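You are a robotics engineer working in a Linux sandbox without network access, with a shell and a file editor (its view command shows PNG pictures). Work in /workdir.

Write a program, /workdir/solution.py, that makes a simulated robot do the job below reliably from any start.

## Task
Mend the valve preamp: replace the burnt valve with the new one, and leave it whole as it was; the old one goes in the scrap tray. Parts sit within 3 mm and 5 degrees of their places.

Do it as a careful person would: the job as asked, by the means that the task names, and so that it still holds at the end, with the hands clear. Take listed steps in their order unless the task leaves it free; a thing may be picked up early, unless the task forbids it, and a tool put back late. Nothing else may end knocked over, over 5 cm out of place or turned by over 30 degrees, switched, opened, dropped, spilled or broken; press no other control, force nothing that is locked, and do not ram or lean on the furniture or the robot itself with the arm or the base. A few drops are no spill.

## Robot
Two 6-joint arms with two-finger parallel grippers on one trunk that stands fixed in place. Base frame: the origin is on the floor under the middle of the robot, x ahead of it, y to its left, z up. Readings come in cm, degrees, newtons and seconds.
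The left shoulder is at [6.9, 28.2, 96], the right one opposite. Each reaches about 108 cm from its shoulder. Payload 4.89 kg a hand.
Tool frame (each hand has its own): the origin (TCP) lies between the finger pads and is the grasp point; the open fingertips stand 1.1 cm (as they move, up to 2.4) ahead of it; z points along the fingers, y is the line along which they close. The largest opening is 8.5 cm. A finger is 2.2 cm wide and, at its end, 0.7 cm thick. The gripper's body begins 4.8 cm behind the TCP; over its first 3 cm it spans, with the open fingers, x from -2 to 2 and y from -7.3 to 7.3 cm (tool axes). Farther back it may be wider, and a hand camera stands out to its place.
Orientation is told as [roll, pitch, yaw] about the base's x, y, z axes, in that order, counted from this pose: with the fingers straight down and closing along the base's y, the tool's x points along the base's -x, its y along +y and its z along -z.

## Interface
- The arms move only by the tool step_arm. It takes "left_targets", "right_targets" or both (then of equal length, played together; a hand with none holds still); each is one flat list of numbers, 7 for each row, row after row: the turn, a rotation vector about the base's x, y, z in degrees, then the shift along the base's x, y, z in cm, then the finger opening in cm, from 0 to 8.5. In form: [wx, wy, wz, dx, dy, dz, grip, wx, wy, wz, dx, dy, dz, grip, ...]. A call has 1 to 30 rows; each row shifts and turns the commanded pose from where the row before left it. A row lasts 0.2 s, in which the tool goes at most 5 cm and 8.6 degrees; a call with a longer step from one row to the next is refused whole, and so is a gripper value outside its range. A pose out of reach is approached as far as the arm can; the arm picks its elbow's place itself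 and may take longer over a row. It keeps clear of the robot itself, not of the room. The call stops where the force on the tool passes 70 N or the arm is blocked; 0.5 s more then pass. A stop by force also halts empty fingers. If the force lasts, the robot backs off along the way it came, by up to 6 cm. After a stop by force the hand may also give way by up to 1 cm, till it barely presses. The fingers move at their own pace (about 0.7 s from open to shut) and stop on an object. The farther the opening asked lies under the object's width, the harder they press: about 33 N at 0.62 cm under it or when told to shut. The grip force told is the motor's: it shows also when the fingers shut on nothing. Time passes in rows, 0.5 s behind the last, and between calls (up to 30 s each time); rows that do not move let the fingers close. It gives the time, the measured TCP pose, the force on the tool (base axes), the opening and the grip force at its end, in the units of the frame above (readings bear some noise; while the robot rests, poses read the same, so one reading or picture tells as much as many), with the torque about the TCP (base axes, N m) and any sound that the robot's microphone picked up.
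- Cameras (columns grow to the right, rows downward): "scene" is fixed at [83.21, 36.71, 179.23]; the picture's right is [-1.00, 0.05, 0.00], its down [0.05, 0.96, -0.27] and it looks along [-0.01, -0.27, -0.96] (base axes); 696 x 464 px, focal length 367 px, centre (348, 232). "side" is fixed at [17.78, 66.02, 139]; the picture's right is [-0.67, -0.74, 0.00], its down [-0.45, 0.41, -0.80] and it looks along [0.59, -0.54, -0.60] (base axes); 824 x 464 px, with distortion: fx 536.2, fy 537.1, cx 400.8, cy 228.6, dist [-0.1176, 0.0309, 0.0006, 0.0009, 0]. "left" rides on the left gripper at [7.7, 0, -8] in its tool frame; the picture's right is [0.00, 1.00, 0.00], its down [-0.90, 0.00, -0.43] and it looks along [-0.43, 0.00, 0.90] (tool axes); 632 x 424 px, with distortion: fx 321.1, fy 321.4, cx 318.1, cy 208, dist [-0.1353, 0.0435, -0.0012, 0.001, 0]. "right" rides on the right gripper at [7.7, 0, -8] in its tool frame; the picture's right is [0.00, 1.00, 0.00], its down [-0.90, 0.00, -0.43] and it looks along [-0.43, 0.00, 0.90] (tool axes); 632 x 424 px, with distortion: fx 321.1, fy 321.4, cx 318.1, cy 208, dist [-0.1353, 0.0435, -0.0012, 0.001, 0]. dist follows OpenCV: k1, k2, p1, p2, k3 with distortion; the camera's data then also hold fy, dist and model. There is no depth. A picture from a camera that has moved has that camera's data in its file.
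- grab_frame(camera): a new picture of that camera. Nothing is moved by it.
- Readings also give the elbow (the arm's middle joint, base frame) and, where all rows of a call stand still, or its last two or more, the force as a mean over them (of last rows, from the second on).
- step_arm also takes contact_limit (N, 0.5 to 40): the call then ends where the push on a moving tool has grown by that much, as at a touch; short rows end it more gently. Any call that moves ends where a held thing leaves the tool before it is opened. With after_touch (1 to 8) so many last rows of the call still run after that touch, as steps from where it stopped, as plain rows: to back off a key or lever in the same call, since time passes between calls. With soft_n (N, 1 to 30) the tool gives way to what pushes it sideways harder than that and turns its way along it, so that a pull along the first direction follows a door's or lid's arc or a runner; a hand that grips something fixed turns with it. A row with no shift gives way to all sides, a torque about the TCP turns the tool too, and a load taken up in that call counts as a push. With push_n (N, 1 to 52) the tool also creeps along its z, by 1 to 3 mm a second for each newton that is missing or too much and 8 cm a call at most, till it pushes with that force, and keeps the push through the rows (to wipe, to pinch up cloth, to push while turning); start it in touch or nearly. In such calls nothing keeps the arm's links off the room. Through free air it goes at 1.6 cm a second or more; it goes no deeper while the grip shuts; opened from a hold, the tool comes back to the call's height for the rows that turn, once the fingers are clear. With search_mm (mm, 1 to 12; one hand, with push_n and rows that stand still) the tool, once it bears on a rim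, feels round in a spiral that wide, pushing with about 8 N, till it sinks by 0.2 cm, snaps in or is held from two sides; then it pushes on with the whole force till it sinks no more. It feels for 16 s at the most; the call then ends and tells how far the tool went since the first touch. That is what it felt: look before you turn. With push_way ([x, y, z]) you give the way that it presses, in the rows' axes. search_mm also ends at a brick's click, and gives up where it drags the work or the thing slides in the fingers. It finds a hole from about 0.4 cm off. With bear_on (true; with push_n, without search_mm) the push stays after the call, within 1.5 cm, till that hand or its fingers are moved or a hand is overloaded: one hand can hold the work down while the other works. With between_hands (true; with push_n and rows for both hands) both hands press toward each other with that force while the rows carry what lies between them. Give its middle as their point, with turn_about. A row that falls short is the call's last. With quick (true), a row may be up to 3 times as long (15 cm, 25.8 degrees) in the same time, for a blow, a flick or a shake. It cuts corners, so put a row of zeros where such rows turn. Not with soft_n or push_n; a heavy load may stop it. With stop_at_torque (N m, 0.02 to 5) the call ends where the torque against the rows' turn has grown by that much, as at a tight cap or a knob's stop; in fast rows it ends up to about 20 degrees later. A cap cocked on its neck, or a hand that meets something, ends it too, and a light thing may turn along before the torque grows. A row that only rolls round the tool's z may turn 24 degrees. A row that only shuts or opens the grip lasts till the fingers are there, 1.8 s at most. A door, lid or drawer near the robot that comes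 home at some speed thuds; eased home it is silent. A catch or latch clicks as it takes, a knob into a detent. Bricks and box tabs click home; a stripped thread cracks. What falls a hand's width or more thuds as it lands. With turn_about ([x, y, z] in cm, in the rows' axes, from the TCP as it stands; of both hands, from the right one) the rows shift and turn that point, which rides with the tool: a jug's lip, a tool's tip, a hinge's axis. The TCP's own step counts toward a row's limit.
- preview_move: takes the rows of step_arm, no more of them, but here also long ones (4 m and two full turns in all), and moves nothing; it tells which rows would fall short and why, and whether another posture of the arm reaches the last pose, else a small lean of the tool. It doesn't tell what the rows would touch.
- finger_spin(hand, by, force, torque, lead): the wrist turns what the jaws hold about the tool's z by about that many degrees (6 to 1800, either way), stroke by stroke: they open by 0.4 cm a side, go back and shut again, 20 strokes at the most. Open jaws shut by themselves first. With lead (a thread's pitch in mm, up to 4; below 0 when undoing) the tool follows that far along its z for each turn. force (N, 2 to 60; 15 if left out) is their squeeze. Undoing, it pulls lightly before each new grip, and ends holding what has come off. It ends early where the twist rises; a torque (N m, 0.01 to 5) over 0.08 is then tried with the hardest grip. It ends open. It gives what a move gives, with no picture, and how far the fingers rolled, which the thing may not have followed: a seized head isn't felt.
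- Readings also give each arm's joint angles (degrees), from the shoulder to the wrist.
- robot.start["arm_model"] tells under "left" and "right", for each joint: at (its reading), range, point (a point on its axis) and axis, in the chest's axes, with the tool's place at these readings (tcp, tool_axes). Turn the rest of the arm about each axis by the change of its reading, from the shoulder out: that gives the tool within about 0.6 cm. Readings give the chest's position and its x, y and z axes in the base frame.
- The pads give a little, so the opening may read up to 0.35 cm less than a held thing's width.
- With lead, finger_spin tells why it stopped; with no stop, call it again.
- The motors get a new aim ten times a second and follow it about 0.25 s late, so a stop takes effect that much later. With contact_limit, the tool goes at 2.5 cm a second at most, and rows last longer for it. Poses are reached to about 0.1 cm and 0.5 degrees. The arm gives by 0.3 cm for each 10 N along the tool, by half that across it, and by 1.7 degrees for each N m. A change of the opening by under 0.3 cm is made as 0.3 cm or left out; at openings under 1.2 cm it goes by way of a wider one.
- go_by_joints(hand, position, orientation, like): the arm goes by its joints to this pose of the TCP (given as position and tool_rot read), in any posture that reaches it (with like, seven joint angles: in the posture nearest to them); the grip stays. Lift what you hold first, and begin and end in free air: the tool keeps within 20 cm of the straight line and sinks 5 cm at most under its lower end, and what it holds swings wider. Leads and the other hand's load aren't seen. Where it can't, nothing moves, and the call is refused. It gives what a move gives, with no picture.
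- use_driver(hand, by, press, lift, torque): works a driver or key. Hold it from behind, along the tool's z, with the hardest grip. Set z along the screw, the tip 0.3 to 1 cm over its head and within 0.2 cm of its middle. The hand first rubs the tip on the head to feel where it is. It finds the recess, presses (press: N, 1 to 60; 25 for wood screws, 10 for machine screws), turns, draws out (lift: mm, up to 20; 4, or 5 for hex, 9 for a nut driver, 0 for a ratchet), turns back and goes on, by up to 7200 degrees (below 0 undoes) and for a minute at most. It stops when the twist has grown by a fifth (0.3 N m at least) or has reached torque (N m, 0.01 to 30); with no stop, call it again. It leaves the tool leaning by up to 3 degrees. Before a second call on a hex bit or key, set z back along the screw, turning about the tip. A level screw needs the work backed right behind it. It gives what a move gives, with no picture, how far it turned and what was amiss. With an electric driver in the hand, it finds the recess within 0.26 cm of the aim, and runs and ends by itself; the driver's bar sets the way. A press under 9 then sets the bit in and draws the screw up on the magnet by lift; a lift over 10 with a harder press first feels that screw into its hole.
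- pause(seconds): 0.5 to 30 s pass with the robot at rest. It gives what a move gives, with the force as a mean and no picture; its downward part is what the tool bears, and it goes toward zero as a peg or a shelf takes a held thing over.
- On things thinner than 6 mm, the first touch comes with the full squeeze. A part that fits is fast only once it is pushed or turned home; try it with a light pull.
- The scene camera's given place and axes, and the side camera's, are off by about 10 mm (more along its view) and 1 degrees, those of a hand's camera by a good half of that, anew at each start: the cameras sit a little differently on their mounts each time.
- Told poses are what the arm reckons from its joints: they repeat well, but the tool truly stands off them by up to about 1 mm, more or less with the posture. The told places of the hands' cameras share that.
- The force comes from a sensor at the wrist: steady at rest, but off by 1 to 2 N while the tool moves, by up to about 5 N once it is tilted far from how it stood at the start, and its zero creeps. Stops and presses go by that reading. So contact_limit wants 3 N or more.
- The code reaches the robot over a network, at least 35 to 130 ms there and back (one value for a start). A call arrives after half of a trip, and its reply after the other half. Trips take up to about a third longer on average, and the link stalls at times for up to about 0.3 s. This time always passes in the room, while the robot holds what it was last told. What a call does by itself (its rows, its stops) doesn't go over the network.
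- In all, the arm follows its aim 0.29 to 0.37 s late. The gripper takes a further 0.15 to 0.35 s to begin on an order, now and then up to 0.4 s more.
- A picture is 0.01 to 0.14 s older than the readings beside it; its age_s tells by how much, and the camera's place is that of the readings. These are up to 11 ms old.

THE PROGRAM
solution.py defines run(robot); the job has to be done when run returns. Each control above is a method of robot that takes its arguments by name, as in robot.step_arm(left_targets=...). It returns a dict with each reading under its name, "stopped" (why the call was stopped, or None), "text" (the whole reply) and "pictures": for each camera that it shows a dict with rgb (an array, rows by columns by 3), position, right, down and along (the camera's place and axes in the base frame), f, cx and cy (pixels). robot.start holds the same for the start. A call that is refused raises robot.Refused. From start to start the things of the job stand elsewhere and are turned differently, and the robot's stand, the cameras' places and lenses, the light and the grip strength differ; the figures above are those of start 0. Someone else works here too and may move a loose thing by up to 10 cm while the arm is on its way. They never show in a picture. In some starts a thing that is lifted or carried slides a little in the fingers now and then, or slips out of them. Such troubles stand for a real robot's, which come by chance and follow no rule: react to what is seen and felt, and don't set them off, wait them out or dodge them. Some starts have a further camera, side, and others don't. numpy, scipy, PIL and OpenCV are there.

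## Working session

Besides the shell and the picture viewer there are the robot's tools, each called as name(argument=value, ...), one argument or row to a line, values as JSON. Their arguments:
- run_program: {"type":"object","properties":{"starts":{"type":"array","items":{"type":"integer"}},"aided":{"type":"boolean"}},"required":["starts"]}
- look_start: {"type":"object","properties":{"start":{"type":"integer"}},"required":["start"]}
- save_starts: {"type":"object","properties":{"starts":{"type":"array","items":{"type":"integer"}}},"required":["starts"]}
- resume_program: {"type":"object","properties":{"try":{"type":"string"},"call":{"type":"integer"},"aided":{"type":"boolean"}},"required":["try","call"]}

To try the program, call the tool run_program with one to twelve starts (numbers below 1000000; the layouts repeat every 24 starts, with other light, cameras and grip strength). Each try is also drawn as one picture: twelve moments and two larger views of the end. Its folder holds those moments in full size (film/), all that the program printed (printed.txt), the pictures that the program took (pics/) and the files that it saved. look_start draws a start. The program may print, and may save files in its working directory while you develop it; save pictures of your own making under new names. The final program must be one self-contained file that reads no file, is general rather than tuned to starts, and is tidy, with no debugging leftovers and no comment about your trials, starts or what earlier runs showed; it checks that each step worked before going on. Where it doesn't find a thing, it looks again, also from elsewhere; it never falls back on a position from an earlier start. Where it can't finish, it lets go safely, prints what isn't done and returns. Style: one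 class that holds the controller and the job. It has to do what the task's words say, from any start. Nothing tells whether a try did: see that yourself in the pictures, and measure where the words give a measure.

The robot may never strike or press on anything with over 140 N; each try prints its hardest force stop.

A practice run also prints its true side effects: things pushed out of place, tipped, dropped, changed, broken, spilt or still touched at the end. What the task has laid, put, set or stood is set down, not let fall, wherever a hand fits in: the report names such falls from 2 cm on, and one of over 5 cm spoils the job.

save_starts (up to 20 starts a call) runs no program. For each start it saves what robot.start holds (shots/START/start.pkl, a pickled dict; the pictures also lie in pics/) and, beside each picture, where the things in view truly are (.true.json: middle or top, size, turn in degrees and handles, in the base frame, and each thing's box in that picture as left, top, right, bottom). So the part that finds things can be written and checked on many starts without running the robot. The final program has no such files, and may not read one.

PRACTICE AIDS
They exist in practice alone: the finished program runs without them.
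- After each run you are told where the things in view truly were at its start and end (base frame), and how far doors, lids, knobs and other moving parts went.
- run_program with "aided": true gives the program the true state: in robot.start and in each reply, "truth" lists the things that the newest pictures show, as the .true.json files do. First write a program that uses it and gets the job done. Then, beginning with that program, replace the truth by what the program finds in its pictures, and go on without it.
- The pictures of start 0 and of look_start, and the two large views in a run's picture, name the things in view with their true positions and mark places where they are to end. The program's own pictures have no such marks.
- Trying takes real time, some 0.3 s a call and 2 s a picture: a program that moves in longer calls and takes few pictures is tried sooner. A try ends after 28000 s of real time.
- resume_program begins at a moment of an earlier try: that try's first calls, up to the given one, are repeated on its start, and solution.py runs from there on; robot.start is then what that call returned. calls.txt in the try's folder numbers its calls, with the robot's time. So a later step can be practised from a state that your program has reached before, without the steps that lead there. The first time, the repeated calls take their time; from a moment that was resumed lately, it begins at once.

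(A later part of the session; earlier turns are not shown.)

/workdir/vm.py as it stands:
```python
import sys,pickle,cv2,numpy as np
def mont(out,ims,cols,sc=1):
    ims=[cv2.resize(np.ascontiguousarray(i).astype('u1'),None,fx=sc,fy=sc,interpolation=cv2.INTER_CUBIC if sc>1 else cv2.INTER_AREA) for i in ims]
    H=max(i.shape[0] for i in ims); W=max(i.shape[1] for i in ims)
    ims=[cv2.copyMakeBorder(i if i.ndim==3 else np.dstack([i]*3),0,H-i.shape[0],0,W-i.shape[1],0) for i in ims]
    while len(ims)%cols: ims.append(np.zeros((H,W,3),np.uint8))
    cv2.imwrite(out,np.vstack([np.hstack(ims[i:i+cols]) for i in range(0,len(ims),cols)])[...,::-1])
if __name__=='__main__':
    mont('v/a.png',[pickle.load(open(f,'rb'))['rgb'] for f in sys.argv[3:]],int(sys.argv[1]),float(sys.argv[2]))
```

View /workdir/v/a.png

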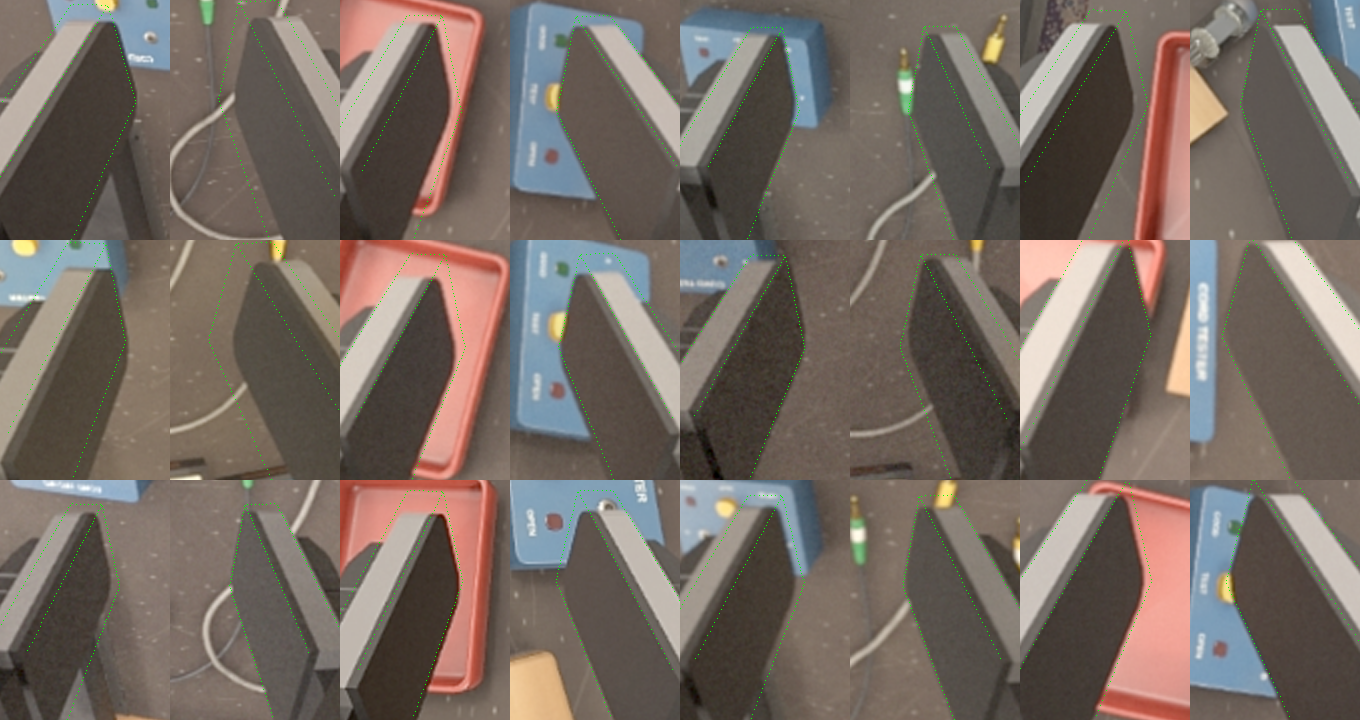

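```bash
cd /workdir && ls -la . src t && cat src/00_head.py src/10_arm.py
```

```text
.:
total 108
drwxr-xr-x  9 agent agent  4096 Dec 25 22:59 .
drwxr-xr-x 22 root  root   4096 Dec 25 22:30 ..
-rw-r--r--  1 agent agent  2250 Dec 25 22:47 base.py
-rw-r--r--  1 agent agent   979 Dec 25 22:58 dev1.py
-rw-r--r--  1 agent agent   919 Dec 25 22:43 e1.py
-rw-r--r--  1 agent agent  1118 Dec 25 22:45 e2.py
-rw-r--r--  1 agent agent  1413 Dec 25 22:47 e3.py
-rw-r--r--  1 agent agent   646 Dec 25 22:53 e4.py
-rw-r--r--  1 agent agent   839 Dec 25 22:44 mont.py
-rw-r--r--  1 agent agent  1325 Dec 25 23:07 off.py
drwxr-xr-x  2 agent agent  4096 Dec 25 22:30 pics
-rwxr-xr-x  1 agent agent    75 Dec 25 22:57 py
drwxr-xr-x 30 agent agent  4096 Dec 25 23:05 runs
drwxr-xr-x 42 agent agent  4096 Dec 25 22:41 shots
-rw-r--r--  1 agent agent 21846 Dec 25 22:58 solution.py
drwxr-xr-x  2 agent agent  4096 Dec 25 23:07 src
drwxr-xr-x  3 agent agent  4096 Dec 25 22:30 start0
drwxr-xr-x  2 agent agent  4096 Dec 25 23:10 t
-rw-r--r--  1 agent agent   596 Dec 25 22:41 tab.py
drwxr-xr-x  2 agent agent  4096 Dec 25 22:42 v
-rw-r--r--  1 agent agent   692 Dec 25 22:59 vm.py

src:
total 48
drwxr-xr-x 2 agent agent  4096 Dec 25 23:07 .
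drwxr-xr-x 9 agent agent  4096 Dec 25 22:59 ..
-rw-r--r-- 1 agent agent  4949 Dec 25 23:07 00_head.py
-rw-r--r-- 1 agent agent 10629 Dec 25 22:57 10_arm.py
-rw-r--r-- 1 agent agent  5623 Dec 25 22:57 20_cam.py
-rw-r--r-- 1 agent agent  6355 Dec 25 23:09 25_fit.py
-rw-r--r-- 1 agent agent   748 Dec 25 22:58 30_survey.py

t:
total 1828
drwxr-xr-x 2 agent agent    4096 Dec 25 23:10 .
drwxr-xr-x 9 agent agent    4096 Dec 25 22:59 ..
-rw-r--r-- 1 agent agent   12604 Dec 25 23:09 cal.pkl
-rw-r--r-- 1 agent agent     697 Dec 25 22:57 t1.py
-rw-r--r-- 1 agent agent    1024 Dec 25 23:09 t2.py
-rw-r--r-- 1 agent agent     703 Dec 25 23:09 t3.py
-rw-r--r-- 1 agent agent     819 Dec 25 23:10 t4.py
-rw-r--r-- 1 agent agent 1827204 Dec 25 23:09 top.pkl
"""Mend the valve preamp: take off cage and shield, swap the burnt valve, put both back.

Lengths are in cm, angles in degrees, poses are 4 x 4 matrices in the base frame.
A part's own frame has its origin in the middle of its foot and its z toward its top.
"""
from itertools import product
from types import SimpleNamespace

import cv2
import numpy as np
from scipy import ndimage
from scipy.optimize import least_squares
from scipy.spatial.transform import Rotation

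HANDS = ("left", "right")
X, Y, Z = np.eye(3)
TOOL_DOWN = np.diag([-1.0, 1.0, -1.0])
OPEN = 8.5

USUAL_DESK_HEIGHT = 71.0    # only a first guess: the height is measured
TALLEST = 21.0              # what has not been seen counts as this high

# The preamp's frame lies on the desk under its middle; x runs from its front to its back.
DECK = np.array([14.0, 22.0, 4.8])
SOCKETS = np.array([[-3.0, y, DECK[2]] for y in (-4.8, 0.0, 4.8)])
SOCKET_RADIUS, SOCKET_HEIGHT = 1.1, 0.9
CAGE = np.array([5.2, 17.4, 7.8])
SHIELD_RADIUS, SHIELD_BORE, SHIELD_LENGTH = 1.45, 0.85, 6.6
VALVE_RADIUS, VALVE_LENGTH, PIN_LENGTH, PIN_CIRCLE = 1.05, 6.0, 0.7, 0.6


def unit(v):
    v = np.asarray(v, float)
    return v / np.maximum(np.linalg.norm(v, axis=-1, keepdims=True), 1e-9)


def turn(axis, degrees):
    """Rotation matrices about an axis."""
    return Rotation.from_rotvec(unit(axis) * np.radians(degrees)[..., None]).as_matrix()


def frame(position=(0, 0, 0), axes=np.eye(3)):
    position, axes = np.asarray(position, float), np.asarray(axes, float)
    pose = np.zeros(np.broadcast_shapes(position.shape[:-1], axes.shape[:-2]) + (4, 4))
    pose[..., :3, :3], pose[..., :3, 3], pose[..., 3, 3] = axes, position, 1
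    return pose


def carry(pose, points):
    """Points of a frame (or of several frames), told in the frame around it."""
    return np.asarray(points, float) @ np.swapaxes(pose[..., :3, :3], -1, -2) + (
        pose[..., None, :3, 3] if pose.ndim > 2 else pose[:3, 3])


def shifted(pose, shift):
    return frame(shift) @ pose


def nudged(pose, change):
    """The pose after a small shift and turn in its own axes."""
    return pose @ frame(change[:3], Rotation.from_rotvec(change[3:], degrees=True).as_matrix())


def heading(v):
    return np.degrees(np.arctan2(v[..., 1], v[..., 0]))


def angle_between(a, b):
    return np.degrees(np.arccos(np.clip(np.sum(unit(a) * unit(b), axis=-1), -1, 1)))


def box(pose, size, middle=None):
    """A box that stands on the pose's origin, unless its middle is given."""
    middle = (0, 0, size[2] / 2) if middle is None else middle
    return SimpleNamespace(pose=pose @ frame(middle), half=np.array(size) / 2, round=False)


def cylinder(pose, radius, length):
    return SimpleNamespace(pose=pose @ frame((0, 0, length / 2)),
                           half=np.array([radius, radius, length / 2]), round=True)


def distance_to(solid, points):
    """Signed distance of points from a box or cylinder."""
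    x, y, z = np.moveaxis(np.abs((points - solid.pose[:3, 3]) @ solid.pose[:3, :3]), -1, 0)
    if solid.round:
        gaps = np.hypot(x, y) - solid.half[0], z - solid.half[2]
    else:
        gaps = x - solid.half[0], y - solid.half[1], z - solid.half[2]
    return np.sqrt(sum(np.maximum(g, 0) ** 2 for g in gaps)) + np.minimum(np.maximum.reduce(gaps), 0)


def edge(a, b, outward=Z, rounding=0.0, step=0.4):
    """Outline rows (point, direction, outward, rounding) along a straight edge."""
    a, b = np.asarray(a, float), np.asarray(b, float)
    count = max(2, int(np.linalg.norm(b - a) / step))
    return np.array([[*(a + (i + 0.5) / count * (b - a)), *unit(b - a), *outward, rounding] for i in range(count)])


def circle(middle, radius, count=36):
    """Outline rows round a level circle."""
    spokes = turn(Z, np.arange(count) * 360 / count) @ X
    return np.hstack([middle + radius * spokes, np.cross(Z, spokes), spokes, np.zeros((count, 1))])


def rectangle(middle, size, rounding=0.0, upward=1):
    """Outline rows round the top (or, with upward -1, the foot) of a box."""
    half = np.array([size[0] / 2 - rounding, size[1] / 2 - rounding, 0])
    corners = [middle + half * (x, y, 0) - upward * rounding * Z for x, y in ((1, 1), (-1, 1), (-1, -1), (1, -1))]
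    return np.vstack([edge(a, b, unit(np.cross(b - a, Z)) + upward * Z, rounding)
                      for a, b in zip(corners, corners[1:] + corners[:1])])


class ValveJob:
    """The controller of both arms and the job that it does."""

    def __init__(self, robot):
        self.robot = robot
        self.reply = robot.start
        self.arms = {hand: self.measure_arm(hand) for hand in HANDS}
        self.opening = {hand: OPEN for hand in HANDS}
        self.mount = {camera: np.zeros(6) for camera in HANDS + ("scene", "side")}
        self.held = {hand: None for hand in HANDS}
        self.views = []
        self.desk = USUAL_DESK_HEIGHT
        self.amp = None
        self.solids = {}
        self.clutter = None

    # ------------------------------------------------------------------ kinematics

    def measure_arm(self, hand):
        """The link lengths and joint senses of one arm, from the robot's own model."""
        model = self.robot.start["arm_model"][hand]
        point, axis = np.array(model["point"]), np.array(model["axis"])
        across = axis[1]

        def in_plane(a, b):
            return np.linalg.norm(np.cross(point[b] - point[a], across))

        return SimpleNamespace(
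            base=point[0] + self.robot.start["chest position"], sense=np.sign(axis[0][2]),
            upper=in_plane(1, 3), fore=in_plane(3, 4), side=(point[5] - point[0]) @ across,
            wrist=np.linalg.norm(np.cross(point[6] - point[5], axis[6])),
            tool=np.linalg.norm(np.cross(model["tcp"] - point[5], axis[5])))

    def joints_for(self, hand, poses):
        """Joint angles for tool poses, and how many degrees each stays inside the easy range."""
        arm = self.arms[hand]
        tool_x, tool_z = poses[..., :3, 0], poses[..., :3, 2]
        wrist = poses[..., :3, 3] - arm.tool * tool_z - arm.base
        radius = np.maximum(np.hypot(wrist[..., 0], wrist[..., 1]), 20)
        swing = np.radians(heading(wrist)) - np.arcsin(arm.side / radius)
        out = np.stack([np.cos(swing), np.sin(swing), 0 * swing], -1)
        across = np.cross(Z, out)
        lean = np.arcsin(np.clip(np.sum(tool_z * across, -1), -1, 1))
        pitch = np.arctan2(-np.sum(tool_z * out, -1), -tool_z[..., 2])
        link = np.cos(pitch)[..., None] * out - np.sin(pitch)[..., None] * Z
        end = wrist - arm.wrist * link
        far, high = np.sum(end * out, -1), end[..., 2]
        stretch = (far ** 2 + high ** 2 - arm.upper ** 2 - arm.fore ** 2) / (2 * arm.upper * arm.fore)
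        elbow = np.arccos(np.clip(stretch, -1, 1))
        shoulder = np.arctan2(far, high) - np.arctan2(arm.fore * np.sin(elbow),
                                                      arm.upper + arm.fore * np.cos(elbow))
        spin = np.arctan2(np.sum(np.cross(-link, tool_x) * tool_z, -1), np.sum(-link * tool_x, -1))
        joints = np.degrees(np.stack([swing, shoulder, elbow, pitch, lean, spin], -1))
        bend = joints[..., 1] + joints[..., 2] - joints[..., 3]
        room = np.minimum.reduce([
            joints[..., 2] - 12, 150 - joints[..., 2], 100 - joints[..., 1], bend - 35, 225 - bend,
            72 - np.abs(joints[..., 4]), 171 - np.abs(joints[..., 5])])
        return joints, room

    def arm_at(self, hand, joints):
        """The tool pose, and the points from elbow to wrist, for joint angles."""
        arm = self.arms[hand]
        swing, shoulder, elbow, pitch, lean, spin = np.moveaxis(np.radians(joints)[..., None], -2, 0)
        out = np.cos(swing) * X + np.sin(swing) * Y
        across = np.cross(Z, out)

        def along(angle):
            return np.sin(angle) * out + np.cos(angle) * Z

        bend = arm.base + arm.upper * along(shoulder)
        end = bend + arm.fore * along(shoulder + elbow)
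        link = along(pitch + np.pi / 2)
        wrist = end + arm.side * across + arm.wrist * link
        tool_z = np.sin(lean) * across - np.cos(lean) * along(pitch)
        tool_x = -np.cos(spin) * link - np.sin(spin) * np.cross(tool_z, link)
        pose = frame(wrist + arm.tool * tool_z, np.stack([tool_x, np.cross(tool_z, tool_x), tool_z], -1))
        return pose, np.stack([bend, end, end + arm.side * across, wrist], -2)

    def tool(self, hand):
        angles = Rotation.from_euler("xyz", self.reply[hand + "_tool_rot"], degrees=True)
        return frame(self.reply[hand + "_position"], angles.as_matrix() @ TOOL_DOWN)

    def force(self, hand):
        return np.array(self.reply[hand + "_wrist_force"], float)

    def width(self, hand):
        return self.reply[hand + "_width"]

    # ------------------------------------------------------------------ clearance

    @staticmethod
    def fingertip(opening):
        """How far the fingertips stand ahead of the TCP: they swing on links."""
        return np.sqrt(5.715 ** 2 - (opening / 2 - 0.49) ** 2) - 3.25

    def hand_balls(self, opening):
        """Balls (x, y, z, radius) in the tool frame that fill the gripper and its camera."""
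        tip, pad = self.fingertip(opening), opening / 2
        finger = [(x, pad + y, tip - 0.1 - back, 0.1) for x, y, back in
                  product((-1, 0, 1), (0.1, 0.6), (0, 0.9, 1.8, 2.7, 3.5))]
        finger += [(x, pad + 1.0, tip - back, 0.3) for x, back in product((-0.4, 0.4), (1.0, 2.0, 3.0))]
        finger += [(x, pad + 0.8, tip - 4.4, 0.8) for x in (-1.15, 0, 1.15)]
        for share, x in product((0, 0.33, 0.67, 1), (-0.8, 0.8)):
            knuckle = np.array([x, pad + 2.5, tip - 5.1, 0.8])
            finger.append(knuckle + share * (np.array([x, 6.2, tip - 10.0, 0.8]) - knuckle))
        body = [(0, y, z, 2.0) for y, z in ((-1, -6.8), (1, -6.8), (-2.6, -8.5), (2.6, -8.5))]
        body += [(0, 0, z, 4.1) for z in (-12.6, -16, -20)]
        body += [(8.2, y, -10, 2.2) for y in (-0.8, 0.8)] + [(5.5, 0, -11.8, 1.2)]
        body += [(-4.2, y, z, 1.6) for y, z in product((-0.7, 0.7), (-9.6, -11.3))]
        return np.vstack([finger, np.array(finger) * (1, -1, 1, 1), body])

    def arm_balls(self, hand, poses, opening, load=None):
        """Middles and radii of the balls that fill arm, hand and load at each of the tool poses."""
        balls = self.hand_balls(opening)
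        if load is not None:
            balls = np.vstack([balls, load])
        chain = self.arm_at(hand, self.joints_for(hand, poses)[0])[1]
        links = [chain[:, i] + share * (chain[:, i + 1] - chain[:, i])
                 for i, shares in enumerate(((0, 0.3, 0.5, 0.7, 0.85), (-0.25, 0, 0.5), (-0.2, 0, 0.5, 1)))
                 for share in shares]
        return (np.concatenate([carry(poses, balls[:, :3]), np.stack(links, 1)], 1),
                np.concatenate([balls[:, 3], np.full(len(links), 5.2)]))

    def gaps(self, points, ignore=()):
        """Distance of points from the nearest thing that stands on the desk."""
        gap = self.clutter_distance(points)
        for name, solids in self.solids.items():
            if name not in ignore:
                for solid in solids:
                    gap = np.minimum(gap, distance_to(solid, points))
        return gap

    def clutter_distance(self, points):
        if self.clutter is None:
            return points[..., 2] - self.desk - TALLEST
        cells = np.moveaxis((points - self.clutter.corner) / self.clutter.step, -1, 0)
        return ndimage.map_coordinates(self.clutter.distance, cells, order=1, mode="nearest")

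    def clearance(self, hand, poses, opening, load=None, ignore=()):
        """For each tool pose, the least gap between arm, hand or load and all else."""
        poses = np.asarray(poses).reshape(-1, 4, 4)
        points, radii = self.arm_balls(hand, poses, opening, load)
        gap = np.minimum(self.gaps(points, ignore), points[..., 2] - self.desk + 0.6) - radii
        other = HANDS[hand == "left"]
        theirs, their_radii = self.arm_balls(other, self.tool(other)[None], OPEN)
        for point, radius in zip(theirs[0][their_radii > 2], their_radii[their_radii > 2]):
            apart = np.linalg.norm(points[:, radii > 2] - point, axis=-1) - radius - 6
            gap[:, radii > 2] = np.minimum(gap[:, radii > 2], apart - radii[radii > 2])
        return gap.min(axis=1)

    # ------------------------------------------------------------------ motion

    def send(self, hand, rows, **options):
        """Play rows of (turn, shift) with the hand's present opening; False if they were cut short."""
        for first in range(0, len(rows), 30):
            flat = [float(v) for row in rows[first:first + 30] for v in (*row, self.opening[hand])]
            self.reply = self.robot.step_arm(**{hand + "_targets": flat}, **options)
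            if self.reply["stopped"]:
                return False
        return True

    def follow(self, hand, poses, pace=4.0, **options):
        """Move the tool through poses, in straight lines from each to the next."""
        rows, last = [], self.tool(hand)
        for pose in poses:
            twist = Rotation.from_matrix(pose[:3, :3] @ last[:3, :3].T).as_rotvec(degrees=True)
            shift = pose[:3, 3] - last[:3, 3]
            count = max(1, int(np.ceil(max(np.linalg.norm(twist) / 8.2, np.linalg.norm(shift) / pace))))
            rows += [np.concatenate([twist, shift]) / count] * count
            last = pose
        return self.send(hand, rows, **options)

    def set_opening(self, hand, opening):
        self.opening[hand] = float(np.clip(opening, 0, OPEN))
        self.send(hand, [np.zeros(6)])

    def route(self, hand, goal):
        """Tool poses of a free way to the goal, even in the joints and arched as high as need be."""
        load = self.load(hand)
        ends = np.stack([self.tool(hand), goal])
        joints = self.joints_for(hand, ends)[0]
        need = min(2.0, self.clearance(hand, ends, self.opening[hand], load).min() - 0.15)
        for rise in (0, 3, 6, 10, 15, 21, 28):
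            above, room = self.joints_for(hand, shifted(ends, rise * Z))
            above[room < 0] = joints[room < 0] - rise * np.array([0, 0.85, 0, 0, 0, 0])
            corners = [joints[0], above[0], above[1], joints[1]]
            way = []
            for a, b in zip(corners, corners[1:]):
                count = int(np.ceil(np.linalg.norm((b - a) / (2.2, 2.2, 4, 7, 7, 7.5))))
                way += list(np.linspace(a, b, 3 * count + 1)[1:])
            poses = self.arm_at(hand, np.array(way or [joints[1]]))[0]
            if self.clearance(hand, poses, self.opening[hand], load).min() >= need:
                return list(poses[2:-1:3]) + [goal]
        return None

    def travel(self, hand, goal):
        """Go to a pose in free air; the other arm stands aside first."""
        self.stand_aside(HANDS[hand == "left"])
        self.go_round(hand, goal)

    def go_round(self, hand, goal):
        poses = self.route(hand, goal)
        if poses is None:
            raise RuntimeError(f"there is no free way for the {hand} arm")
        if not self.follow(hand, poses):
            raise RuntimeError(f"the {hand} arm was stopped on its way: {self.reply['stopped']}")

    def stand_aside(self, hand):
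        joints = np.array([-22 * self.arms[hand].sense, 2, 90, 0, 0, 0], float)
        rest = self.arm_at(hand, joints)[0]
        if np.linalg.norm(rest[:3, 3] - self.tool(hand)[:3, 3]) > 2:
            self.go_round(hand, rest)

    def load(self, hand):
        return None
```

```bash
cd /workdir && cat src/20_cam.py src/25_fit.py src/30_survey.py; cat off.py dev1.py py
```

```text
    # ------------------------------------------------------------------ pictures

    def snap(self, camera):
        picture = self.robot.grab_frame(camera=camera)["pictures"][camera]
        return self.view_of(camera, picture)

    def view_of(self, camera, picture):
        axes = np.stack([picture["right"], picture["down"], picture["along"]], -1)
        return SimpleNamespace(
            camera=camera, rgb=np.asarray(picture["rgb"], np.float32),
            told=frame(picture["position"], Rotation.from_matrix(axes).as_matrix()),
            focal=np.array([picture["f"], picture.get("fy", picture["f"])]),
            middle=np.array([picture["cx"], picture["cy"]]) - 0.5,
            dist=np.array(picture.get("dist", np.zeros(5)), float),
            tool=self.tool(camera) if camera in HANDS else None,
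            opening=self.width(camera) if camera in HANDS else None)

    def eye(self, view):
        return nudged(view.told, self.mount[view.camera])

    def project(self, view, points, eye=None):
        """Pixels of points; those behind or far beside the camera land outside the picture."""
        eye = self.eye(view) if eye is None else eye
        local = (points - eye[:3, 3]) @ eye[:3, :3]
        x, y = np.moveaxis(np.clip(local[..., :2] / np.maximum(local[..., 2:], 1e-3), -2, 2), -1, 0)
        k1, k2, p1, p2, _ = view.dist
        r2 = x * x + y * y
        scale = 1 + k1 * r2 + k2 * r2 * r2
        return view.middle + view.focal * np.stack([x * scale + 2 * p1 * x * y + p2 * (r2 + 2 * x * x),
                                                    y * scale + 2 * p2 * x * y + p1 * (r2 + 2 * y * y)], -1)

    @staticmethod
    def sample(image, pixels):
        """An image's values at pixels of any shape; nothing (zero) outside it."""
        flat = pixels.reshape(-1, 2).astype(np.float32)
        padded = np.resize(flat, (-(-len(flat) // 512), 512, 2))
        values = cv2.remap(image, padded, None, cv2.INTER_LINEAR).reshape((-1,) + image.shape[2:])
        return values[:len(flat)].reshape(pixels.shape[:-1] + image.shape[2:])

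    @staticmethod
    def ground(middle, reach, step, height):
        """A square grid of points at one height."""
        ticks = np.arange(-reach, reach + step / 2, step)
        return np.stack(np.meshgrid(middle[0] + ticks, middle[1] + ticks, [height], indexing="ij"), -1)[:, :, 0]

    def viewpoint(self, hand, target, distance, sight, spin=None, gap=1.5):
        """A free tool pose from which the hand's camera sees the target, about along the line of sight."""
        leans = [np.eye(3)] + [turn(turn(Z, way) @ X, tilt) for tilt, way in
                               product(range(10, 70, 10), range(0, 360, 30))]
        axes = (np.array(leans)[:, None] @ turn(Z, np.arange(0, 360, 15)) @ TOOL_DOWN).reshape(-1, 3, 3)
        rays = axes @ unit([-0.36, 0, 0.93])
        poses = frame(target - distance * rays - axes @ (7.7, 0, -8), axes)
        joints, room = self.joints_for(hand, poses)
        wish = self.joints_for(hand, self.tool(hand))[0][5] if spin is None else spin
        cost = (angle_between(rays, sight) + 0.15 * angle_between(axes[..., 2], -Z)
                + (0.06 if spin is None else 0.4) * np.abs(joints[:, 5] - wish))
        order = [i for i in np.argsort(cost) if room[i] > 3]
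        for first in range(0, len(order), 50):
            batch = poses[order[first:first + 50]]
            free = self.clearance(hand, batch, self.opening[hand], self.load(hand)) > gap
            if free.any():
                return batch[np.argmax(free)]
        return None

    def look(self, hand, target, distance, sight=-Z, spin=None):
        for extra in (0, 4, 9, 15):
            pose = self.viewpoint(hand, np.asarray(target), distance + extra, sight, spin)
            if pose is not None:
                self.travel(hand, pose)
                return self.snap(hand)
        raise RuntimeError(f"the {hand} hand has no view of {np.round(target)}")

    # ------------------------------------------------------------------ finding the preamp

    def spot_preamp(self, view):
        """The preamp's rough pose from one picture, by its cool-coloured deck and three bright rings."""
        step, red, blue = 0.5, view.rgb[..., 0], view.rgb[..., 2]
        cool = np.clip((np.log((blue + 8) / (red + 8)) + 0.26) / 0.22, 0, 1)
        bright = np.log(view.rgb.mean(axis=2) + 8)
        deck_grid = self.ground((70, 0), 70, step, self.desk + DECK[2])
        deck = self.sample(cool, self.project(view, deck_grid))
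        tops = self.sample(bright, self.project(view, deck_grid + SHIELD_LENGTH * Z))
        tops = np.clip(tops - cv2.GaussianBlur(tops, (0, 0), 5), -0.5, 0.5)
        patch, best = self.ground((0, 0), 17, step, 0)[..., :2], (-np.inf, None)
        for yaw in range(-180, 180, 4):
            local = patch @ turn(Z, yaw)[:2, :2]
            outside = np.max(np.abs(local) - DECK[:2] / 2, axis=-1)
            rim, around = (outside < 0) & (outside > -1.6), (outside > 1.5) & (outside < 4)
            apart = np.min(np.linalg.norm(local[:, :, None] - SOCKETS[:, :2], axis=-1), axis=-1)
            ring, between = (apart > 0.7) & (apart < 1.5), (apart > 1.9) & (apart < 2.7)
            score = (cv2.filter2D(deck, -1, rim / rim.sum() - around / around.sum())
                     + ndimage.maximum_filter(cv2.filter2D(tops, -1, ring / ring.sum() - between / between.sum()), 3))
            if score.max() > best[0]:
                cell = np.unravel_index(np.argmax(score), score.shape)
                best = score.max(), frame(deck_grid[cell] - DECK[2] * Z, turn(Z, yaw))
        return best

    # ------------------------------------------------------------------ fitting outlines

    def behind_fingers(self, view, points):
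        """Which points the camera's own fingers or palm hide."""
        if view.tool is None:
            return np.zeros(points.shape[:-1], bool)
        tip, pad = self.fingertip(view.opening), view.opening / 2
        covered = np.zeros(view.rgb.shape[:2], np.uint8)
        for side in (-1, 1):
            for xs, ys, zs in (((-1.2, 1.2), (pad - 0.1, pad + 1.4), (tip + 0.15, tip - 4)),
                               ((-2, 2.1), (pad - 0.15, pad + 3.4), (tip - 3.5, tip - 6.5)),
                               ((-2, 2.1), (0, pad + 1), (-4.6, -7))):
                corners = carry(view.tool, np.array(list(product(xs, ys, zs))) * (1, side, 1))
                cv2.fillConvexPoly(covered, cv2.convexHull(self.project(view, corners).astype(np.int32)), 1)
        return self.sample(cv2.dilate(covered, np.ones((5, 5))), self.project(view, points)) > 0

    def in_sight(self, view, points, solids=(), margin=4):
        pixels = self.project(view, points)
        seen = np.all((pixels > margin) & (pixels < np.array(view.rgb.shape[1::-1]) - 1 - margin), axis=-1)
        seen &= ~self.behind_fingers(view, points)
        if solids:
            back = unit(self.eye(view)[:3, 3] - points[seen])
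            rays = points[seen] + np.geomspace(0.25, 16, 22)[:, None, None] * back
            seen[seen] = np.min([distance_to(solid, rays).min(axis=0) for solid in solids], axis=0) > -0.03
        return seen

    def contour(self, view, outline, pose):
        """Where an outline's points lie for this camera: rounded edges bulge toward their rim."""
        points = carry(pose, outline[:, :3])
        along, outward = outline[:, 3:6] @ pose[:3, :3].T, outline[:, 6:9] @ pose[:3, :3].T
        across = unit(np.cross(along, points - self.eye(view)[:3, 3]))
        across *= np.where(np.sum(across * outward, axis=1) < 0, -1, 1)[:, None]
        return points + outline[:, 9:] * across, along

    @staticmethod
    def contrast(change):
        """The strength of a step in tone; a change of hue counts for more than one of brightness."""
        grey = change.mean(axis=-1, keepdims=True)
        return np.sqrt(grey[..., 0] ** 2 + 3 * np.sum((change - grey) ** 2, axis=-1))

    def best_slide(self, view, pixels, normal, slide):
        """The shift in the picture that lays most of an outline on edges."""
        tone = cv2.GaussianBlur(np.sqrt(view.rgb + 4), (0, 0), 1.2)
        shifts = self.ground((0, 0), slide, max(1.0, slide / 16), 0)[..., :2].reshape(-1, 1, 2)
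        change = self.sample(tone, pixels + shifts + 1.5 * normal) - self.sample(tone, pixels + shifts - 1.5 * normal)
        return shifts[np.argmax(np.minimum(self.contrast(change), 1.0).sum(axis=1))]

    def match_edges(self, view, points, along, reach, slide):
        """For each point: the nearest strong edge across its line, that line's normal, the edge's strength."""
        pixels = self.project(view, points)
        ahead = unit(self.project(view, points + 0.01 * along) - pixels)
        normal = ahead[:, ::-1] * (1, -1)
        if slide:
            pixels = pixels + self.best_slide(view, pixels, normal, slide)
        steps = np.arange(-reach - 1, reach + 1.01, 0.5)
        comb = (pixels[:, None, None] + steps[:, None, None] * normal[:, None, None]
                + np.arange(-2, 3)[:, None] * ahead[:, None, None])
        tone = np.sqrt(self.sample(view.rgb, comb).mean(axis=2) + 4)
        strength, steps = self.contrast(tone[:, 2:] - tone[:, :-2]), steps[1:-1]
        peaks = (strength[:, 1:-1] >= strength[:, :-2]) & (strength[:, 1:-1] >= strength[:, 2:])
        merit = peaks * np.sqrt(strength[:, 1:-1]) * np.exp(-0.5 * (steps[1:-1] / (0.8 * reach)) ** 2)
        best, row = np.argmax(merit, axis=1) + 1, np.arange(len(points))
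        before, at, after = (strength[row, best + i] for i in (-1, 0, 1))
        offset = steps[best] + 0.25 * (after - before) / np.maximum(2 * at - before - after, 1e-6)
        weight = np.clip((at - 0.12) / 0.5, 0, 1) * peaks.any(axis=1)
        return pixels + np.clip(offset, -reach, reach)[:, None] * normal, normal, weight

    def fit(self, views, outline, pose, free, rounds, solids=lambda pose: (), calibrate=()):
        """Move a thing, and the named cameras on their mounts, till its outline lies on edges in the views.

        free tells how far the pose may be off in each of its six directions. Each round tells
        how many pixels the whole outline may slide, and how far each point then looks for its edge.
        Gives the pose and the share of the outline that found an edge."""
        free = np.asarray(free, float)
        loose, start, change, share = np.flatnonzero(free), pose, np.zeros(6), 0.0
        for slide, reach in rounds:
            matches = []
            for view in views:
                points, along = self.contour(view, outline, pose)
                seen = self.in_sight(view, points, solids(pose))
                if seen.any():
                    matches.append((view, carry(np.linalg.inv(pose), points[seen]),
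                                    *self.match_edges(view, points[seen], along[seen], reach, slide)))
            if not matches:
                return pose, 0.0

            def misfit(values):
                change[loose] = values[:len(loose)]
                self.mount.update(zip(calibrate, values[len(loose):].reshape(-1, 6).copy()))
                moved = nudged(start, change)
                return np.concatenate(
                    [weight * np.sum((self.project(view, carry(moved, points)) - found) * normal, axis=1)
                     for view, points, found, normal, weight in matches]
                    + [0.3 * change[loose] / free[loose]] + [0.3 * self.mount[camera] for camera in calibrate])

            guess = np.concatenate([change[loose]] + [self.mount[camera] for camera in calibrate])
            result = least_squares(misfit, guess, loss="cauchy", f_scale=0.15 + 0.15 * reach + 0.1 * slide, max_nfev=15)
            weights = np.concatenate([match[4] for match in matches])
            errors = np.abs(misfit(result.x)[:len(weights)])
            share = np.mean((weights > 0.3) & (errors < weights))
            pose = nudged(start, change)
        return pose, share

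    def survey(self):
        """Look at the preamp and the desk round it from several sides with each hand."""
        for hand in HANDS:
            out = unit((self.amp[:3, 3] - self.arms[hand].base) * (1, 1, 0))
            aside = np.cross(out, Z) * self.arms[hand].sense
            middle = carry(self.amp, (0, 0, DECK[2]))
            for shift, sight, spin in ((6 * aside - 3 * out, 0.9 * out, 0), (3 * aside, 0.3 * out + 0.4 * aside, -80),
                                       (8 * aside + 3 * out, 0.3 * out, 0), (6 * aside, 0.2 * out - 0.4 * aside, 80),
                                       (5 * aside, 0 * out, 160)):
                self.views.append(self.look(hand, middle + shift, 36, sight - Z, spin * self.arms[hand].sense))
import pickle,glob,json,time,sys,types,numpy as np,cv2
np.set_printoptions(precision=2,suppress=True,linewidth=170)
src=''.join(open(f).read() for f in sorted(glob.glob('/workdir/src/*.py')))
exec(compile(src,'sol','exec'),globals())
def job(s):
    r=types.SimpleNamespace(start=pickle.load(open(f'/workdir/shots/{s}/start.pkl','rb')))
    return ValveJob(r)
def truth(s,name):
    for f in glob.glob(f'/workdir/shots/{s}/pics/*.true.json'):
        for t in json.load(open(f))['things']:
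            if t['name']==name and 'centre' in t: return t
def true_amp(s):
    t=truth(s%24,'valve cage'); R=turn(Z,t['yaw']+90)
    return frame(np.array([*t['centre'][:2],71])+R@[3,0,0],R)
from vm import mont
RUNS={int(d.split('start')[1]):d for d in sorted(glob.glob('/workdir/runs/00[789]_start*'))}
def loadv(f):
    v=types.SimpleNamespace(**pickle.load(open(f,'rb'))); v.rgb=v.rgb.astype('f4'); return v
def views(s,tag='survey'): return [loadv(f) for f in sorted(glob.glob(RUNS[s]+f'/v*_{tag}.pkl'))]
def draw(j,v,pts,col=(0,255,0),sc=1,im=None):
    im=cv2.resize(v.rgb.astype('u1'),None,fx=sc,fy=sc,interpolation=cv2.INTER_CUBIC) if im is None else im
    for p in (j.project(v,pts).reshape(-1,2)+.5)*sc-.5:
        if 0<=p[0]<im.shape[1]-1 and 0<=p[1]<im.shape[0]-1: im[int(round(p[1])),int(round(p[0]))]=col
    return im

import pickle, time
class Dev(ValveJob):
    n=0
    def save(self,tag,v):
        d=dict(vars(v)); d['rgb']=d['rgb'].astype('u1'); pickle.dump(d,open(f'v{self.n:02d}_{tag}.pkl','wb')); self.n+=1
    def clutter_distance(self,p):
        return p[...,2]-self.desk-(TALLEST if not self.solids else 4.0)
def run(robot):
    j=Dev(robot); t=time.time()
    sc,j.amp=j.spot_preamp(j.view_of('scene',robot.start['pictures']['scene']))
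    j.survey()
    for v in j.views: j.save('survey',v)
    j.solids['amp']=[box(j.amp,(18,26,13)),box(j.amp@frame((-3,35,0)),(24,36,19))]
    nv=np.array([t for t in robot.start['truth'] if t['name']=='new valve'][0]['centre'])
    hand=min(HANDS,key=lambda h:np.linalg.norm(j.arms[h].base-nv))
    out=unit((nv-j.arms[hand].base)*(1,1,0))
    j.save('valve',j.look(hand,nv,17,-Z))
    j.save('valve',j.look(hand,nv,17,-Z+.6*np.cross(Z,out)))
    j.stand_aside(hand)
    j.save('scene',j.snap('scene'))
    pickle.dump(j.amp,open('amp.pkl','wb'))
#!/bin/bash
cd /workdir; PYTHONPATH=/workdir:$PYTHONPATH exec python3 "$@"
```

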